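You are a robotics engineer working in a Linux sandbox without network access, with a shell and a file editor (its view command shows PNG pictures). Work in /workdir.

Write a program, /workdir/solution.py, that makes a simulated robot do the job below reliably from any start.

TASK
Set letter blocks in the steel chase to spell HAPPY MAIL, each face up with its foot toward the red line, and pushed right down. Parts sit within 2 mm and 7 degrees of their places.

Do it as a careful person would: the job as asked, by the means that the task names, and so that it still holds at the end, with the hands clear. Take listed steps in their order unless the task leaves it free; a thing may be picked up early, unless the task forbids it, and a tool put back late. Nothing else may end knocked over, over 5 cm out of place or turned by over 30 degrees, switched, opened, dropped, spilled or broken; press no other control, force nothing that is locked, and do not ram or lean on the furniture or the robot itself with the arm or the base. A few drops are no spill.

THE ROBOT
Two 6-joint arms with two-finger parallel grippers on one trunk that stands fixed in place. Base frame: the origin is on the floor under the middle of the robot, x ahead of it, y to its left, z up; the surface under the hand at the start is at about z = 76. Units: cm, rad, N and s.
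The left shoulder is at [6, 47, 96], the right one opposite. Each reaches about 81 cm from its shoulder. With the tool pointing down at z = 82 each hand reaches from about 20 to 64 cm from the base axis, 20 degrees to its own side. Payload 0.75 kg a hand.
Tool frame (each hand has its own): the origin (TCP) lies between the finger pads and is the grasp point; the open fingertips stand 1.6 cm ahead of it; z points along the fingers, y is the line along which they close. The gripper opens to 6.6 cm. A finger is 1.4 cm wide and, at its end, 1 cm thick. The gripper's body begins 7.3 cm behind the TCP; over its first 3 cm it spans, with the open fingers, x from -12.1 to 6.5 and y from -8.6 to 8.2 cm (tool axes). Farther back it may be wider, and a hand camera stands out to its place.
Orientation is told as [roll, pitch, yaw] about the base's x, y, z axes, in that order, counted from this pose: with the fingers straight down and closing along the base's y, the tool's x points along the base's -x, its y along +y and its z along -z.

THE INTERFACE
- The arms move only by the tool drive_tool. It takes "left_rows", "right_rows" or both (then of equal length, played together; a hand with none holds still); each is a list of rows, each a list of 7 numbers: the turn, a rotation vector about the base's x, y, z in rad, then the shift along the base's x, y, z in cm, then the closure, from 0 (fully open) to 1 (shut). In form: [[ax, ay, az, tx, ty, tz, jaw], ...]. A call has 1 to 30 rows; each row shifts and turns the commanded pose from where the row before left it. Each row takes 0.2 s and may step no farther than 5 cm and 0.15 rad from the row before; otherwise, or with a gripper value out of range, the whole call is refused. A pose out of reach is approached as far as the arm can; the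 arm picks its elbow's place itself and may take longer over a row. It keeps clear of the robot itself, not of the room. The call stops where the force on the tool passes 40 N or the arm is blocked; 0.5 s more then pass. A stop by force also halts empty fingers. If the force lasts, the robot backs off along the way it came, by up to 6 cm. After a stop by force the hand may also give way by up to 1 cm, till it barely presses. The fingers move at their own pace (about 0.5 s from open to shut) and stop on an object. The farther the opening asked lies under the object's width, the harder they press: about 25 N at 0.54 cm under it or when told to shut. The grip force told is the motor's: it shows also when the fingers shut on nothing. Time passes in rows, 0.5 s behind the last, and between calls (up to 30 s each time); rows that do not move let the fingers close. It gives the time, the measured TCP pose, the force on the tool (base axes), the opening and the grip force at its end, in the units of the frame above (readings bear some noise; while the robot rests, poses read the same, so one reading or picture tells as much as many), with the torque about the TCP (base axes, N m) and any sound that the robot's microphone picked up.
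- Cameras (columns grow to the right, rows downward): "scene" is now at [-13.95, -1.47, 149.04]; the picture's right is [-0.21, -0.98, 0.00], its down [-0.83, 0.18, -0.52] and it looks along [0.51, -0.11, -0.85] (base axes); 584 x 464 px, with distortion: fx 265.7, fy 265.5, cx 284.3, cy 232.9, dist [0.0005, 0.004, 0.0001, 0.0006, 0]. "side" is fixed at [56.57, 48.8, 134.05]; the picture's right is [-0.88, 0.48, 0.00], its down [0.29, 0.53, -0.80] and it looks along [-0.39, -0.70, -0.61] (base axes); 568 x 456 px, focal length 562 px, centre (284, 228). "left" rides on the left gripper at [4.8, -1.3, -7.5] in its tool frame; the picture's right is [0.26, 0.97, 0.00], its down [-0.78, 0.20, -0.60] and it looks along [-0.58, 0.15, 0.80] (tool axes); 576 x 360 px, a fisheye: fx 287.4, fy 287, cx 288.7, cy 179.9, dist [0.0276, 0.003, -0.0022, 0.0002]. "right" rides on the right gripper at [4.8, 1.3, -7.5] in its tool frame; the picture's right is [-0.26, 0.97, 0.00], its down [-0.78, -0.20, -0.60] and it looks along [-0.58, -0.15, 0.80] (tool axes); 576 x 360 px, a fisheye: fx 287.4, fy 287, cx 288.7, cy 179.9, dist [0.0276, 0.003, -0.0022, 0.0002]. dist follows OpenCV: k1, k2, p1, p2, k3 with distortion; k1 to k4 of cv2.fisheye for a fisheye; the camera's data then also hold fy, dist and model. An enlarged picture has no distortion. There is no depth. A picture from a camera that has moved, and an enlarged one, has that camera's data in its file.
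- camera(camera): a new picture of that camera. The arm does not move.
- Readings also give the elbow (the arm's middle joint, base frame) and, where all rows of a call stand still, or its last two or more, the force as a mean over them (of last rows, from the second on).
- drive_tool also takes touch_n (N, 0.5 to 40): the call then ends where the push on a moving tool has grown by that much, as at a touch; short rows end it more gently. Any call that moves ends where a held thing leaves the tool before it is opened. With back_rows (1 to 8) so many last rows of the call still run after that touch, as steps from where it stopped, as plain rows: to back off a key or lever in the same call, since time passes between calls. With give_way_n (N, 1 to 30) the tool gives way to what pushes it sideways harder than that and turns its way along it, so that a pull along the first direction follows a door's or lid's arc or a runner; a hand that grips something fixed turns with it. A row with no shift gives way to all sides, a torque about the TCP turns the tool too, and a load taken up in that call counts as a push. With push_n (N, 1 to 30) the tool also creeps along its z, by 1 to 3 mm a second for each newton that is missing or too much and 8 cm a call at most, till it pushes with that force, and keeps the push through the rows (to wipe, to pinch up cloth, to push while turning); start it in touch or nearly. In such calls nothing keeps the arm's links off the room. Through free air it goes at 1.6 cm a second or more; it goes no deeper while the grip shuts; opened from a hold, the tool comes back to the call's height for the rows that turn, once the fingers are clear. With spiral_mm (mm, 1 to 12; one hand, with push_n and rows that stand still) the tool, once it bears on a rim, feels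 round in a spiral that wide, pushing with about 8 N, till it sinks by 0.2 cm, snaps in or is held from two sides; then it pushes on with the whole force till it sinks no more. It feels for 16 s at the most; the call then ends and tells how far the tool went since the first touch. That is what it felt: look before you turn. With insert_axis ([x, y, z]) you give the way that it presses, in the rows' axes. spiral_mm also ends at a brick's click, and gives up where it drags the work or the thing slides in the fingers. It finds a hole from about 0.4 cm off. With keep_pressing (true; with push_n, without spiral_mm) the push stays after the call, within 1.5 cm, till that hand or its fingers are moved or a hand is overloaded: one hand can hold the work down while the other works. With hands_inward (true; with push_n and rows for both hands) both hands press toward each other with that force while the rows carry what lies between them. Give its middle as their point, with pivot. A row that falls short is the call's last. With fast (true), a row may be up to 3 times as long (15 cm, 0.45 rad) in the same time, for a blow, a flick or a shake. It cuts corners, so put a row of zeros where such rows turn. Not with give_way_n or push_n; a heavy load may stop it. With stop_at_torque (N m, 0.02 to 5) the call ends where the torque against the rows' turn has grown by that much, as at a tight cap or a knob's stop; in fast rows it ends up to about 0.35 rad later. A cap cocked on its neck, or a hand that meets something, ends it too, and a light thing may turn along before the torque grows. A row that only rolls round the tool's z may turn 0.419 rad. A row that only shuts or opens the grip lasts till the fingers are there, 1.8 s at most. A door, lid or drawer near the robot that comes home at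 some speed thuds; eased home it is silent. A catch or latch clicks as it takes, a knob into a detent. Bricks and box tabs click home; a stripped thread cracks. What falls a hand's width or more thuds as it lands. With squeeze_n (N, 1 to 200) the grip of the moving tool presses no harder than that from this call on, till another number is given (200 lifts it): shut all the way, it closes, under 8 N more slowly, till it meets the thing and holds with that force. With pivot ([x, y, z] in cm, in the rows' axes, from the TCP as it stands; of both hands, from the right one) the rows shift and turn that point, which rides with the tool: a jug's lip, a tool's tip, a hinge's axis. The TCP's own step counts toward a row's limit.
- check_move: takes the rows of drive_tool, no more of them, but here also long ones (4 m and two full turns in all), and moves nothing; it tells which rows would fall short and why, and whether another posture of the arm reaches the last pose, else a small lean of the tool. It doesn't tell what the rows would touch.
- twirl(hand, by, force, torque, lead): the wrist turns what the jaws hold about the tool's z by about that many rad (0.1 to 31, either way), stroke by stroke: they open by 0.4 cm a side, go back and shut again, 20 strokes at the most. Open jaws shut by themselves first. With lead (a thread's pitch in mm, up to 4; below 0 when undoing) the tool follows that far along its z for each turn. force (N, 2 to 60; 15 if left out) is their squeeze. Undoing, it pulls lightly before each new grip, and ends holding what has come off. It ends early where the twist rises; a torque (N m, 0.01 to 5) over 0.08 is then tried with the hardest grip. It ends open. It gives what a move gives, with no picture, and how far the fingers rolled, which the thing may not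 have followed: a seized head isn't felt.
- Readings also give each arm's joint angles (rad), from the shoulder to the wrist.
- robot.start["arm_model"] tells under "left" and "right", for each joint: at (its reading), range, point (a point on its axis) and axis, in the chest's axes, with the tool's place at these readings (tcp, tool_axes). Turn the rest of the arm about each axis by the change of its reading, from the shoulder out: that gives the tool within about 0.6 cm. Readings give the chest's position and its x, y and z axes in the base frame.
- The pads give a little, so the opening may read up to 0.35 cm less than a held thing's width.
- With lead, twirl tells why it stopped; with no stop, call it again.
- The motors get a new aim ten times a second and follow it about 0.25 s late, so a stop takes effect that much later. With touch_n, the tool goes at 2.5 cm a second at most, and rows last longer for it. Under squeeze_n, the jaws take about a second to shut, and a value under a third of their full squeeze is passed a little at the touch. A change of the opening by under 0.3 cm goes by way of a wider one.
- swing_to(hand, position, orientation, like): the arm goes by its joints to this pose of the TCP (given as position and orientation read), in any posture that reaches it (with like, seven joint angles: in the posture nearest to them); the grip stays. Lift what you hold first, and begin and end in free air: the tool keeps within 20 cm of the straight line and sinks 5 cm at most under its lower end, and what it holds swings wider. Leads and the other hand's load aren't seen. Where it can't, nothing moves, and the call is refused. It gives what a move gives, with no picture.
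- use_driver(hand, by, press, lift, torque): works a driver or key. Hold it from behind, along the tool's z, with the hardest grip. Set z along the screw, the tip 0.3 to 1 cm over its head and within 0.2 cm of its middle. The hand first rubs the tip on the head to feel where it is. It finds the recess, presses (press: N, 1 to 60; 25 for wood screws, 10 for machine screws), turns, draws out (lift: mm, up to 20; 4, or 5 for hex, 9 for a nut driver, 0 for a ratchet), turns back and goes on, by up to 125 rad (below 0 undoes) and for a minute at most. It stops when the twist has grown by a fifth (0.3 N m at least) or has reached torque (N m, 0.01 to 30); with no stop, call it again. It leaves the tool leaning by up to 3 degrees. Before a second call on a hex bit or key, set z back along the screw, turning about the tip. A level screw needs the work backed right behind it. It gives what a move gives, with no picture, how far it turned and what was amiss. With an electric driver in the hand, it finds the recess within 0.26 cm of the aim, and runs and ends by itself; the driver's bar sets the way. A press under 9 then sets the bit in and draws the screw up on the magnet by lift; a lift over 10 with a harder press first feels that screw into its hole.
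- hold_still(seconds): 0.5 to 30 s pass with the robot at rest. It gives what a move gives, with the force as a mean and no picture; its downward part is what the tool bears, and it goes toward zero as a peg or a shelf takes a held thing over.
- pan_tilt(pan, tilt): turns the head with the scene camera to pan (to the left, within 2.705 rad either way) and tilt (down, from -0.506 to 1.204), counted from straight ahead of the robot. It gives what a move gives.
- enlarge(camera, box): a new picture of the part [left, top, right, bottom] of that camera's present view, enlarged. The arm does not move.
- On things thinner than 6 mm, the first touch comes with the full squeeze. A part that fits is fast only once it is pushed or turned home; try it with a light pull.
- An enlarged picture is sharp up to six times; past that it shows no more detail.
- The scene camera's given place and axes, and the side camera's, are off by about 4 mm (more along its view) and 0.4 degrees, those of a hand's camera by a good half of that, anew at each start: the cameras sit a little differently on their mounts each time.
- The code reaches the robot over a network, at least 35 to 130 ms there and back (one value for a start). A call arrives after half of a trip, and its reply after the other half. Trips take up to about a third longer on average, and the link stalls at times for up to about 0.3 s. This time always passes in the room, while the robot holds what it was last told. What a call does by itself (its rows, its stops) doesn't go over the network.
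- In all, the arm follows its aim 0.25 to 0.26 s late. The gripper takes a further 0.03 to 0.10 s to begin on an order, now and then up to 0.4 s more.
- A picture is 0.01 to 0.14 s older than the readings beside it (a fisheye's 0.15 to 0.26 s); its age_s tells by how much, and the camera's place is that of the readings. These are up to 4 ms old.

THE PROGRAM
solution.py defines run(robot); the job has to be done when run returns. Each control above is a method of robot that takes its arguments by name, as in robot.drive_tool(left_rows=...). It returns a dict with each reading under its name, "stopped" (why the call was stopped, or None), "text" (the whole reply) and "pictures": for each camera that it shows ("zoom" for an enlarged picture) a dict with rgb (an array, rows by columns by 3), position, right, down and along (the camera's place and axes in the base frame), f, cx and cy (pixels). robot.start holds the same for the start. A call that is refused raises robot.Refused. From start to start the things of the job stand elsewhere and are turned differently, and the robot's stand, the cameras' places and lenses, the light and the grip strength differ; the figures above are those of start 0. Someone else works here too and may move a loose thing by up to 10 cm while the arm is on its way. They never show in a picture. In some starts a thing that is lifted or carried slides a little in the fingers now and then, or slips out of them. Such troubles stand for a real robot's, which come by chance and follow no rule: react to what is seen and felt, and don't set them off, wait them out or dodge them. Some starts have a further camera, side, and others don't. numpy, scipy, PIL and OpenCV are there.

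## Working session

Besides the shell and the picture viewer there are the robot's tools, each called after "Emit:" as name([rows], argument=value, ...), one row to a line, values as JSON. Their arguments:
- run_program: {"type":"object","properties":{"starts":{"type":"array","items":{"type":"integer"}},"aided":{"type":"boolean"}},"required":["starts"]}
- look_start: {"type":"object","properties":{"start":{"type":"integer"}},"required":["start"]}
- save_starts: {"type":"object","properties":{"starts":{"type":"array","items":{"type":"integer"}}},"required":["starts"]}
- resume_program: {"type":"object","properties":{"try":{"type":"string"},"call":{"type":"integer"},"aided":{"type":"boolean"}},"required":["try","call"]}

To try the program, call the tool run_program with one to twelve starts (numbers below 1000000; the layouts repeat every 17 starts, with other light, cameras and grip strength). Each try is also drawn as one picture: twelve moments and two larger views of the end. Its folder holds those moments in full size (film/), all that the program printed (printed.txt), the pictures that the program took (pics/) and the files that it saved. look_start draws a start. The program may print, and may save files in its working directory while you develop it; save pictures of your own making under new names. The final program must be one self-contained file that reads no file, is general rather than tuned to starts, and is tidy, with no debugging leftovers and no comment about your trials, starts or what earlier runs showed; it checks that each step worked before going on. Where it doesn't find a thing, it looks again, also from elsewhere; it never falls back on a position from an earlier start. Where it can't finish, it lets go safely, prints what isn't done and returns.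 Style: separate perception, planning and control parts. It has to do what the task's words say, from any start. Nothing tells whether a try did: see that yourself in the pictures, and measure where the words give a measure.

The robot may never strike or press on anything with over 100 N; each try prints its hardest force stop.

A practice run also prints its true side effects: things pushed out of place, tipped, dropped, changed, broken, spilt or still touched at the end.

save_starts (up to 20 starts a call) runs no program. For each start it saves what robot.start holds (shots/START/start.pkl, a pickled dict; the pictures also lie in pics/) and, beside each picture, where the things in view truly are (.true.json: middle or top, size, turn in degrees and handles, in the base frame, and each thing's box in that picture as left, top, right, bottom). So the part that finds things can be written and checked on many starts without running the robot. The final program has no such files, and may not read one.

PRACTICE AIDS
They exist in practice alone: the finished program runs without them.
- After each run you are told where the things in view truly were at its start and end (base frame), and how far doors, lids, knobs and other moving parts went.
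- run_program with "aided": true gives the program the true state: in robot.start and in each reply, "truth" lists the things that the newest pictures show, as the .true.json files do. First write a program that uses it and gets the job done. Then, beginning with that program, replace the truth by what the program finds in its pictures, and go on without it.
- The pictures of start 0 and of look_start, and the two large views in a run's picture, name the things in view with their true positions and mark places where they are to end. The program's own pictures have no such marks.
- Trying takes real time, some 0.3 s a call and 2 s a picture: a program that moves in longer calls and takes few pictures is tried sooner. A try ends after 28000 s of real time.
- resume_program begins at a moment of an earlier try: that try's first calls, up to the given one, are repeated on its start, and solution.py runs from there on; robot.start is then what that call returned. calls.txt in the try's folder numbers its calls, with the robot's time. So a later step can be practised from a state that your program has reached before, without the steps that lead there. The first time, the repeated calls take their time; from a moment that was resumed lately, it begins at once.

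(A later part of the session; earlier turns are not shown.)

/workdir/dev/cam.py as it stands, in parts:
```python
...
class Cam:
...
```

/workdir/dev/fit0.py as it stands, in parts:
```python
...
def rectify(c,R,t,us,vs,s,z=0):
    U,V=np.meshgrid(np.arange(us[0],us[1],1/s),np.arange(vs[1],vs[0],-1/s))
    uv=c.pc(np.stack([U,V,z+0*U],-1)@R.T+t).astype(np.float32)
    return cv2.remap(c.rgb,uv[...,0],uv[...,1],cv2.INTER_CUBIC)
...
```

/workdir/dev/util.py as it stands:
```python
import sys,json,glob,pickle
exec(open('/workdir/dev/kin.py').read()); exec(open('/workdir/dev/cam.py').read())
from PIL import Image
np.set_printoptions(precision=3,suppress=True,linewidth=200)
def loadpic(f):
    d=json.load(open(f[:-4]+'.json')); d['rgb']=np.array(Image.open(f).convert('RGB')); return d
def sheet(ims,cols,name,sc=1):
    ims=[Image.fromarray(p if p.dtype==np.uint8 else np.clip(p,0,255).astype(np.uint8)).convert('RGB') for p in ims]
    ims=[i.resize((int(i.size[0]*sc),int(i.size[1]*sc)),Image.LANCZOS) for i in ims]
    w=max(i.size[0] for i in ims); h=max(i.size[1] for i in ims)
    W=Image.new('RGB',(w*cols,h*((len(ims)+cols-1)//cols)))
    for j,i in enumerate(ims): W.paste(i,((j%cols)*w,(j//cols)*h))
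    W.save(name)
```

```bash
cd /workdir; cat > dev/gl1.py <<'E'
__name__='x'
exec(open('dev/fit0.py').read())
res=pickle.load(open('dev/top14.pkl','rb'))
G={};S=400;out=[]
for name,pic,R,t in res:
    c=Cam(pic); im=rectify(c,R,t,(-1,1),(-1,1),S).astype(float)
    w=gaussian_filter(im[...,0]-im[...,2],3); g=gaussian_filter(im[...,0],2)
    m=((w<24)&(g<75)).astype(np.uint8); m[:40]=0;m[-50:]=0;m[:,:30]=0;m[:,-30:]=0
    if name=='A':
        m2=((w<13)&(g>27)).astype(np.uint8); m[270:450,320:480]=cv2.morphologyEx(m2,cv2.MORPH_CLOSE,np.ones((5,5)))[270:450,320:480]
    cs,h=cv2.findContours(m,cv2.RETR_CCOMP,cv2.CHAIN_APPROX_NONE)
    cs=sorted([x for x in cs if cv2.contourArea(x)>1500],key=cv2.contourArea,reverse=True)
    ps=[cv2.approxPolyDP(x,5.5 if name in 'OSPR' else 9,True)[:,0] for x in cs]
    v=im.astype(np.uint8).copy()
    for p in ps:
        cv2.polylines(v,[p],True,(0,255,0),1)
        for q in p: cv2.circle(v,tuple(int(a) for a in q),4,(255,0,0),-1)
    out.append(v)
    P=[np.c_[p[:,0]/S-1,1-p[:,1]/S] for p in ps]
    print(name,[np.round(p*100).astype(int).tolist() for p in P])
sheet(out,5,'pics/a.png',0.45)
log,st=pickle.load(open('runs/005_start14/log.pkl','rb'))
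j=[l for l in log if l[0]=='jaw']
print([l[2][l[1]+'_opening'] for l in j])
sheet([np.clip(255*(l[3]['rgb']/255.)**0.7,0,255) for l in j],3,'pics/b.png')
E
python3 dev/gl1.py
```

```text
M [[[72, 79], [45, 79], [1, 27], [-44, 79], [-72, 79], [-75, 46], [-72, -76], [-54, -78], [-40, -75], [-39, -15], [-36, -3], [-30, -5], [-26, -1], [-6, -20], [1, -21], [26, 3], [38, -7], [41, -76], [56, -79], [72, -75]]]
T [[[67, 77], [-64, 77], [-64, 48], [-32, 46], [-17, 34], [-14, -77], [18, -76], [19, 46], [67, 48]]]
A [[[-11, 77], [-77, -78], [-57, -83], [-45, -80], [-36, -72], [-28, -54], [-15, -42], [14, -40], [31, -50], [47, -80], [66, -82], [78, -79], [12, 75]], [[1, 27], [13, -4], [10, -2], [10, -5], [-13, -6], [-3, 26]]]
P [[[31, 72], [18, 78], [-1, 80], [-51, 78], [-52, -36], [-50, -76], [-31, -78], [-19, -76], [-16, -30], [-5, -16], [22, -12], [34, -5], [43, 5], [49, 17], [51, 26], [50, 47], [43, 61]], [[9, 40], [12, 28], [8, 20], [-2, 17], [-17, 19], [-16, 31], [-4, 46]]]
R [[[-63, 79], [-66, 69], [-66, 38], [-64, -76], [-60, -78], [-33, -77], [-31, -28], [-29, -25], [-21, -27], [-18, -26], [-13, -29], [5, -52], [16, -69], [25, -77], [63, -77], [14, -4], [26, 12], [31, 24], [29, 47], [22, 62], [10, 72], [-5, 78], [-20, 80]], [[-29, 44], [-22, 40], [-17, 40], [-9, 34], [-7, 31], [-10, 23], [-17, 20], [-30, 20], [-32, 37]]]
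E [[[-46, 80], [-50, 64], [-52, -49], [-49, -76], [48, -78], [48, -49], [-1, -46], [-12, -40], [-15, -34], [-13, -16], [44, -14], [44, 15], [-11, 22], [-14, 36], [-12, 47], [47, 48], [47, 78], [20, 81]]]
Y [[[75, 79], [38, 79], [10, 48], [-10, 48], [-36, 79], [-75, 78], [-70, 64], [-20, -2], [-19, -60], [-15, -78], [17, -77], [18, 2]]]
H [[[-65, 80], [-68, -5], [-66, -74], [-51, -78], [-35, -74], [-32, -27], [-19, -16], [21, -17], [30, -25], [35, -75], [52, -77], [65, -74], [66, 80], [35, 79], [32, 68], [32, 34], [23, 20], [-18, 18], [-34, 20], [-35, 79]]]
S [[[6, 78], [-13, 76], [-30, 70], [-40, 59], [-47, 42], [-47, 32], [-40, 10], [-26, -3], [-7, -17], [3, -32], [-1, -43], [-16, -45], [-28, -38], [-46, -22], [-49, -41], [-47, -61], [-36, -71], [-12, -78], [12, -76], [27, -70], [37, -60], [42, -49], [44, -38], [37, -8], [21, 7], [-9, 27], [-15, 38], [-15, 40], [-9, 44], [10, 40], [14, 41], [38, 29], [39, 65], [21, 75]]]
P [[[23, 77], [5, 80], [-50, 78], [-52, 76], [-54, 5], [-52, -76], [-50, -80], [-19, -79], [-16, -19], [16, -15], [29, -10], [44, 2], [50, 14], [52, 32], [49, 54], [36, 70]], [[0, 43], [8, 34], [9, 29], [4, 23], [-6, 22], [-12, 28], [-12, 35], [-7, 41]]]
I [[[-14, 79], [-16, 66], [-16, -76], [15, -78], [17, 77]]]
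O [[[-3, 79], [-38, 72], [-57, 58], [-67, 48], [-77, 32], [-81, 13], [-82, -2], [-79, -24], [-74, -38], [-53, -61], [-42, -70], [-29, -75], [1, -78], [27, -75], [50, -62], [66, -47], [77, -23], [81, 1], [77, 23], [66, 48], [49, 64], [27, 76]], [[-15, 46], [0, 47], [31, 34], [45, 5], [45, -4], [35, -27], [30, -32], [4, -45], [-15, -45], [-29, -38], [-40, -28], [-47, -12], [-48, -2], [-47, 12], [-40, 28], [-30, 39]]]
A [[[-12, 79], [-72, -50], [-80, -78], [-47, -78], [-27, -37], [14, -38], [20, -45], [27, -47], [45, -79], [77, -79], [10, 76]], [[0, 28], [12, -6], [-15, -8]]]
L [[[-49, 78], [-49, -78], [5, -82], [48, -79], [52, -62], [48, -49], [10, -48], [-14, -35], [-17, 76], [-21, 78]]]
[6.62, 5.02, 3.3, 2.02, 0.99, 0.0, 6.62, 5.0, 3.3, 2.01, 1.03, 0.0]
```

View /workdir/pics/b.png

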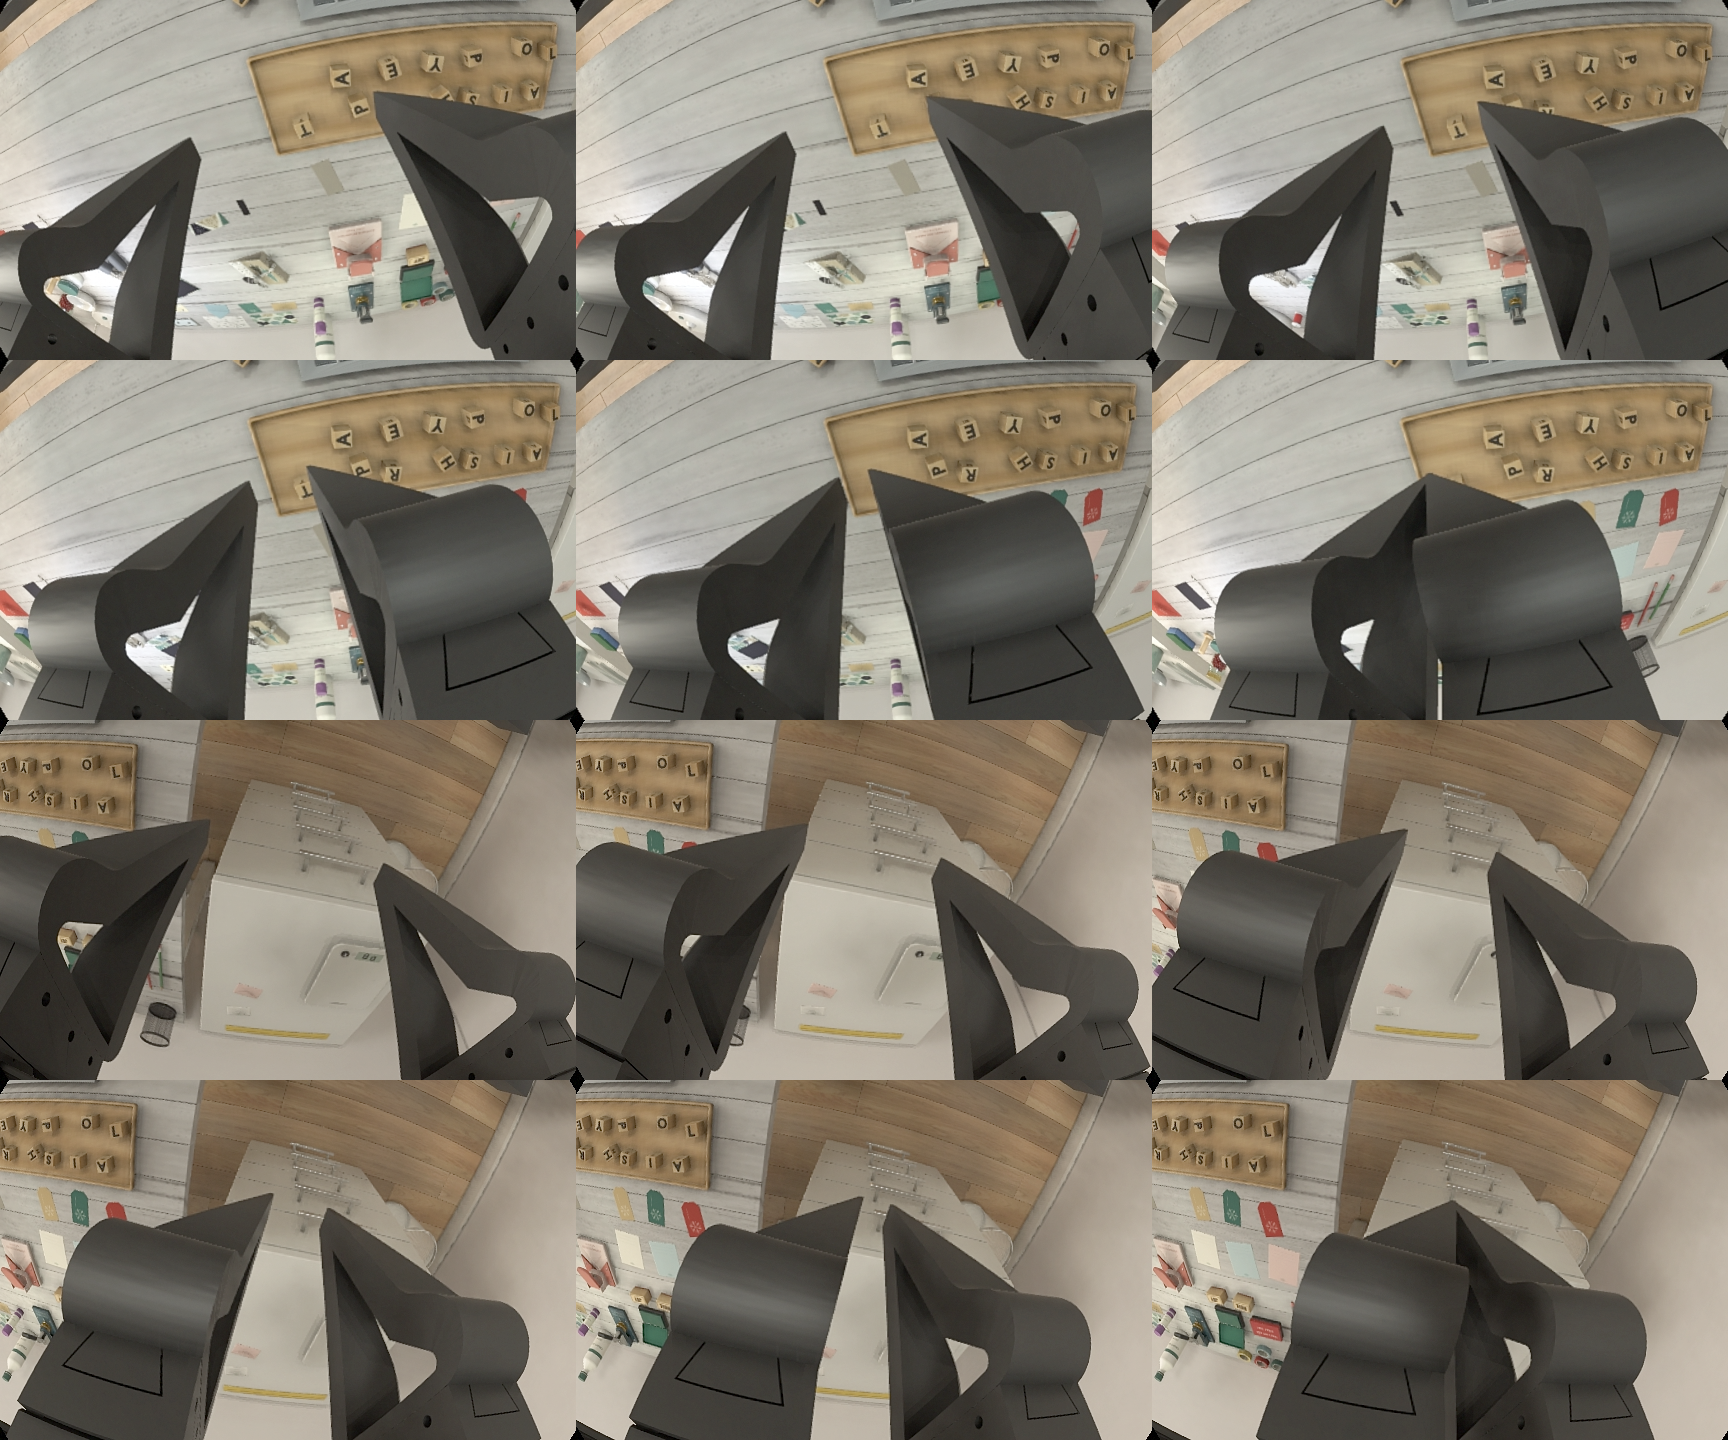

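```bash
cd /workdir; ls; ls dev runs; cat dev/kin.py dev/cam.py dev/simple.py dev/util.py
```

```text
dev
mont.py
pics
runs
shots
solution.py
start0
summ.py
dev:
an1.py
an2.py
an3.py
an4.py
cam.py
chase14.pkl
fit0.py
gl0.py
gl1.py
kin.py
simple.py
top14.pkl
util.py

runs:
002_start1
003_start0
004_start0
004_start1
005_start14
006_start22
006_start39
006_start5
import numpy as np, pickle, time
from scipy.spatial.transform import Rotation as Rot
R0=np.diag([-1.,1,-1])
J6=[0,1,3,4,5,6]
def rv(v): return Rot.from_rotvec(v).as_matrix()
def logr(R): return Rot.from_matrix(R).as_rotvec()
def rpy(o): return Rot.from_euler('xyz',o).as_matrix()@R0
class Kin:
    def __init__(s,start,side):
        m=start['arm_model'][side]
        C=np.array(start['chest axes'],float).T; c=np.array(start['chest position'],float)
        s.q0=np.array(m['at'])[J6]; s.rng=np.array(m['range'])[J6]
        s.pt=np.array(m['point'])[J6]@C.T+c
        s.ax=np.array(m['axis'])[J6]@C.T; s.ax/=np.linalg.norm(s.ax,axis=1)[:,None]
        s.p0=C@np.array(m['tcp'])+c
        s.R0=Rot.from_matrix(C@np.array(m['tool_axes']).T).as_matrix()
    def fk(s,q,jac=False):
        R=np.eye(3); t=np.zeros(3); A=[];P=[]
        for i in range(6):
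            A.append(R@s.ax[i]); P.append(R@s.pt[i]+t)
            Ri=rv(s.ax[i]*(q[i]-s.q0[i]))
            t=t+R@(s.pt[i]-Ri@s.pt[i]); R=R@Ri
        p=R@s.p0+t; Rt=R@s.R0
        if not jac: return p,Rt
        A=np.array(A);P=np.array(P)
        return p,Rt,np.vstack([np.cross(A,p-P).T,A.T])
    def ik(s,p,R,q):
        q=np.array(q,float)
        for _ in range(60):
            pp,RR,J=s.fk(q,True)
            e=np.r_[p-pp,logr(R@RR.T)]
            W=np.array([1,1,1,20,20,20.])
            d=np.linalg.solve((J*W[:,None]).T@(J*W[:,None])+1e-3*np.eye(6),(J*W[:,None]).T@(e*W))
            q+=d*min(1,0.3/max(1e-9,np.abs(d).max()))
            if np.abs(d).max()<1e-7: break
        return q
import cv2
class Cam:
    def __init__(s,pic):
        s.rgb=pic.get('rgb'); s.p=np.array(pic['position'],float)
        s.R=Rot.from_matrix(np.array([pic['right'],pic['down'],pic['along']],float).T).as_matrix()
        s.f=np.array([pic['f'],pic.get('fy',pic['f'])]); s.c=np.array([pic['cx'],pic['cy']])
        s.model=pic.get('model'); s.k=np.array(pic.get('dist',[0]*5),float)
    def pc(s,X):
        X=np.asarray(X,float); z=np.maximum(X[...,2:],1e-6)
        if s.model=='fisheye':
            r=np.maximum(np.linalg.norm(X[...,:2],axis=-1,keepdims=True),1e-9); t=np.arctan2(r,X[...,2:]); t2=t*t; k=s.k
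            u=X[...,:2]/r*t*(1+t2*(k[0]+t2*(k[1]+t2*(k[2]+t2*k[3]))))
        else:
            u=X[...,:2]/z
            if s.model=='radial':
                k=s.k; x,y=u[...,0],u[...,1]; r2=x*x+y*y; g=1+r2*(k[0]+r2*(k[1]+r2*k[4]))
                u=np.stack([x*g+2*k[2]*x*y+k[3]*(r2+2*x*x),y*g+k[2]*(r2+2*y*y)+2*k[3]*x*y],-1)
        return u*s.f+s.c
    def proj(s,P): return s.pc((np.asarray(P,float)-s.p)@s.R)
    def ray(s,uv):
        u=(np.asarray(uv,float)-s.c)/s.f
        if s.model=='fisheye':
            d=np.maximum(np.linalg.norm(u,axis=-1,keepdims=True),1e-9); t=d.copy(); k=s.k
            for _ in range(8):
                t2=t*t; t=d/(1+t2*(k[0]+t2*(k[1]+t2*(k[2]+t2*k[3]))))
            return np.concatenate([u/d*np.sin(t),np.cos(t)],-1)
        v=np.concatenate([u,np.ones_like(u[...,:1])],-1); return v/np.linalg.norm(v,axis=-1,keepdims=True)
def pose(yaw,lean=0):
    return rv([0,0,yaw])@R0@rv([0,lean,0])
class Simple:
    def __init__(s,robot,side):
        s.rb=robot; s.side=side; s.K=Kin(robot.start,side); s.p=np.array(robot.start[side+'_position']); s.yaw=0; s.lean=0; s.r=robot.start; s.jaw=0
    def go(s,p,yaw=None,lean=None,jaw=None,hold=1,step=2.5,**kw):
        yaw=s.yaw if yaw is None else yaw; lean=s.lean if lean is None else lean; s.jaw=s.jaw if jaw is None else jaw
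        p=np.array(p,float)
        n=int(max(1,np.ceil(np.linalg.norm(p-s.p)/step),np.ceil(np.hypot(yaw-s.yaw,lean-s.lean)/0.14)))
        rows=[]
        for i in range(n):
            a,b=i/n,(i+1)/n
            Ra=pose(s.yaw+a*(yaw-s.yaw),s.lean+a*(lean-s.lean)); Rb=pose(s.yaw+b*(yaw-s.yaw),s.lean+b*(lean-s.lean))
            rows.append([*logr(Rb@Ra.T),*((p-s.p)/n),s.jaw])
        rows+=[[0]*6+[s.jaw]]*hold
        for i in range(0,len(rows),30):
            s.r=s.rb.drive_tool(**{s.side+'_rows':rows[i:i+30]},**kw)
            if s.r['stopped']: print('STOP',s.r['text'])
        s.p,s.yaw,s.lean=p,yaw,lean
        return s.r
import sys,json,glob,pickle
exec(open('/workdir/dev/kin.py').read()); exec(open('/workdir/dev/cam.py').read())
from PIL import Image
np.set_printoptions(precision=3,suppress=True,linewidth=200)
def loadpic(f):
    d=json.load(open(f[:-4]+'.json')); d['rgb']=np.array(Image.open(f).convert('RGB')); return d
def sheet(ims,cols,name,sc=1):
    ims=[Image.fromarray(p if p.dtype==np.uint8 else np.clip(p,0,255).astype(np.uint8)).convert('RGB') for p in ims]
    ims=[i.resize((int(i.size[0]*sc),int(i.size[1]*sc)),Image.LANCZOS) for i in ims]
    w=max(i.size[0] for i in ims); h=max(i.size[1] for i in ims)
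    W=Image.new('RGB',(w*cols,h*((len(ims)+cols-1)//cols)))
    for j,i in enumerate(ims): W.paste(i,((j%cols)*w,(j//cols)*h))
    W.save(name)
```

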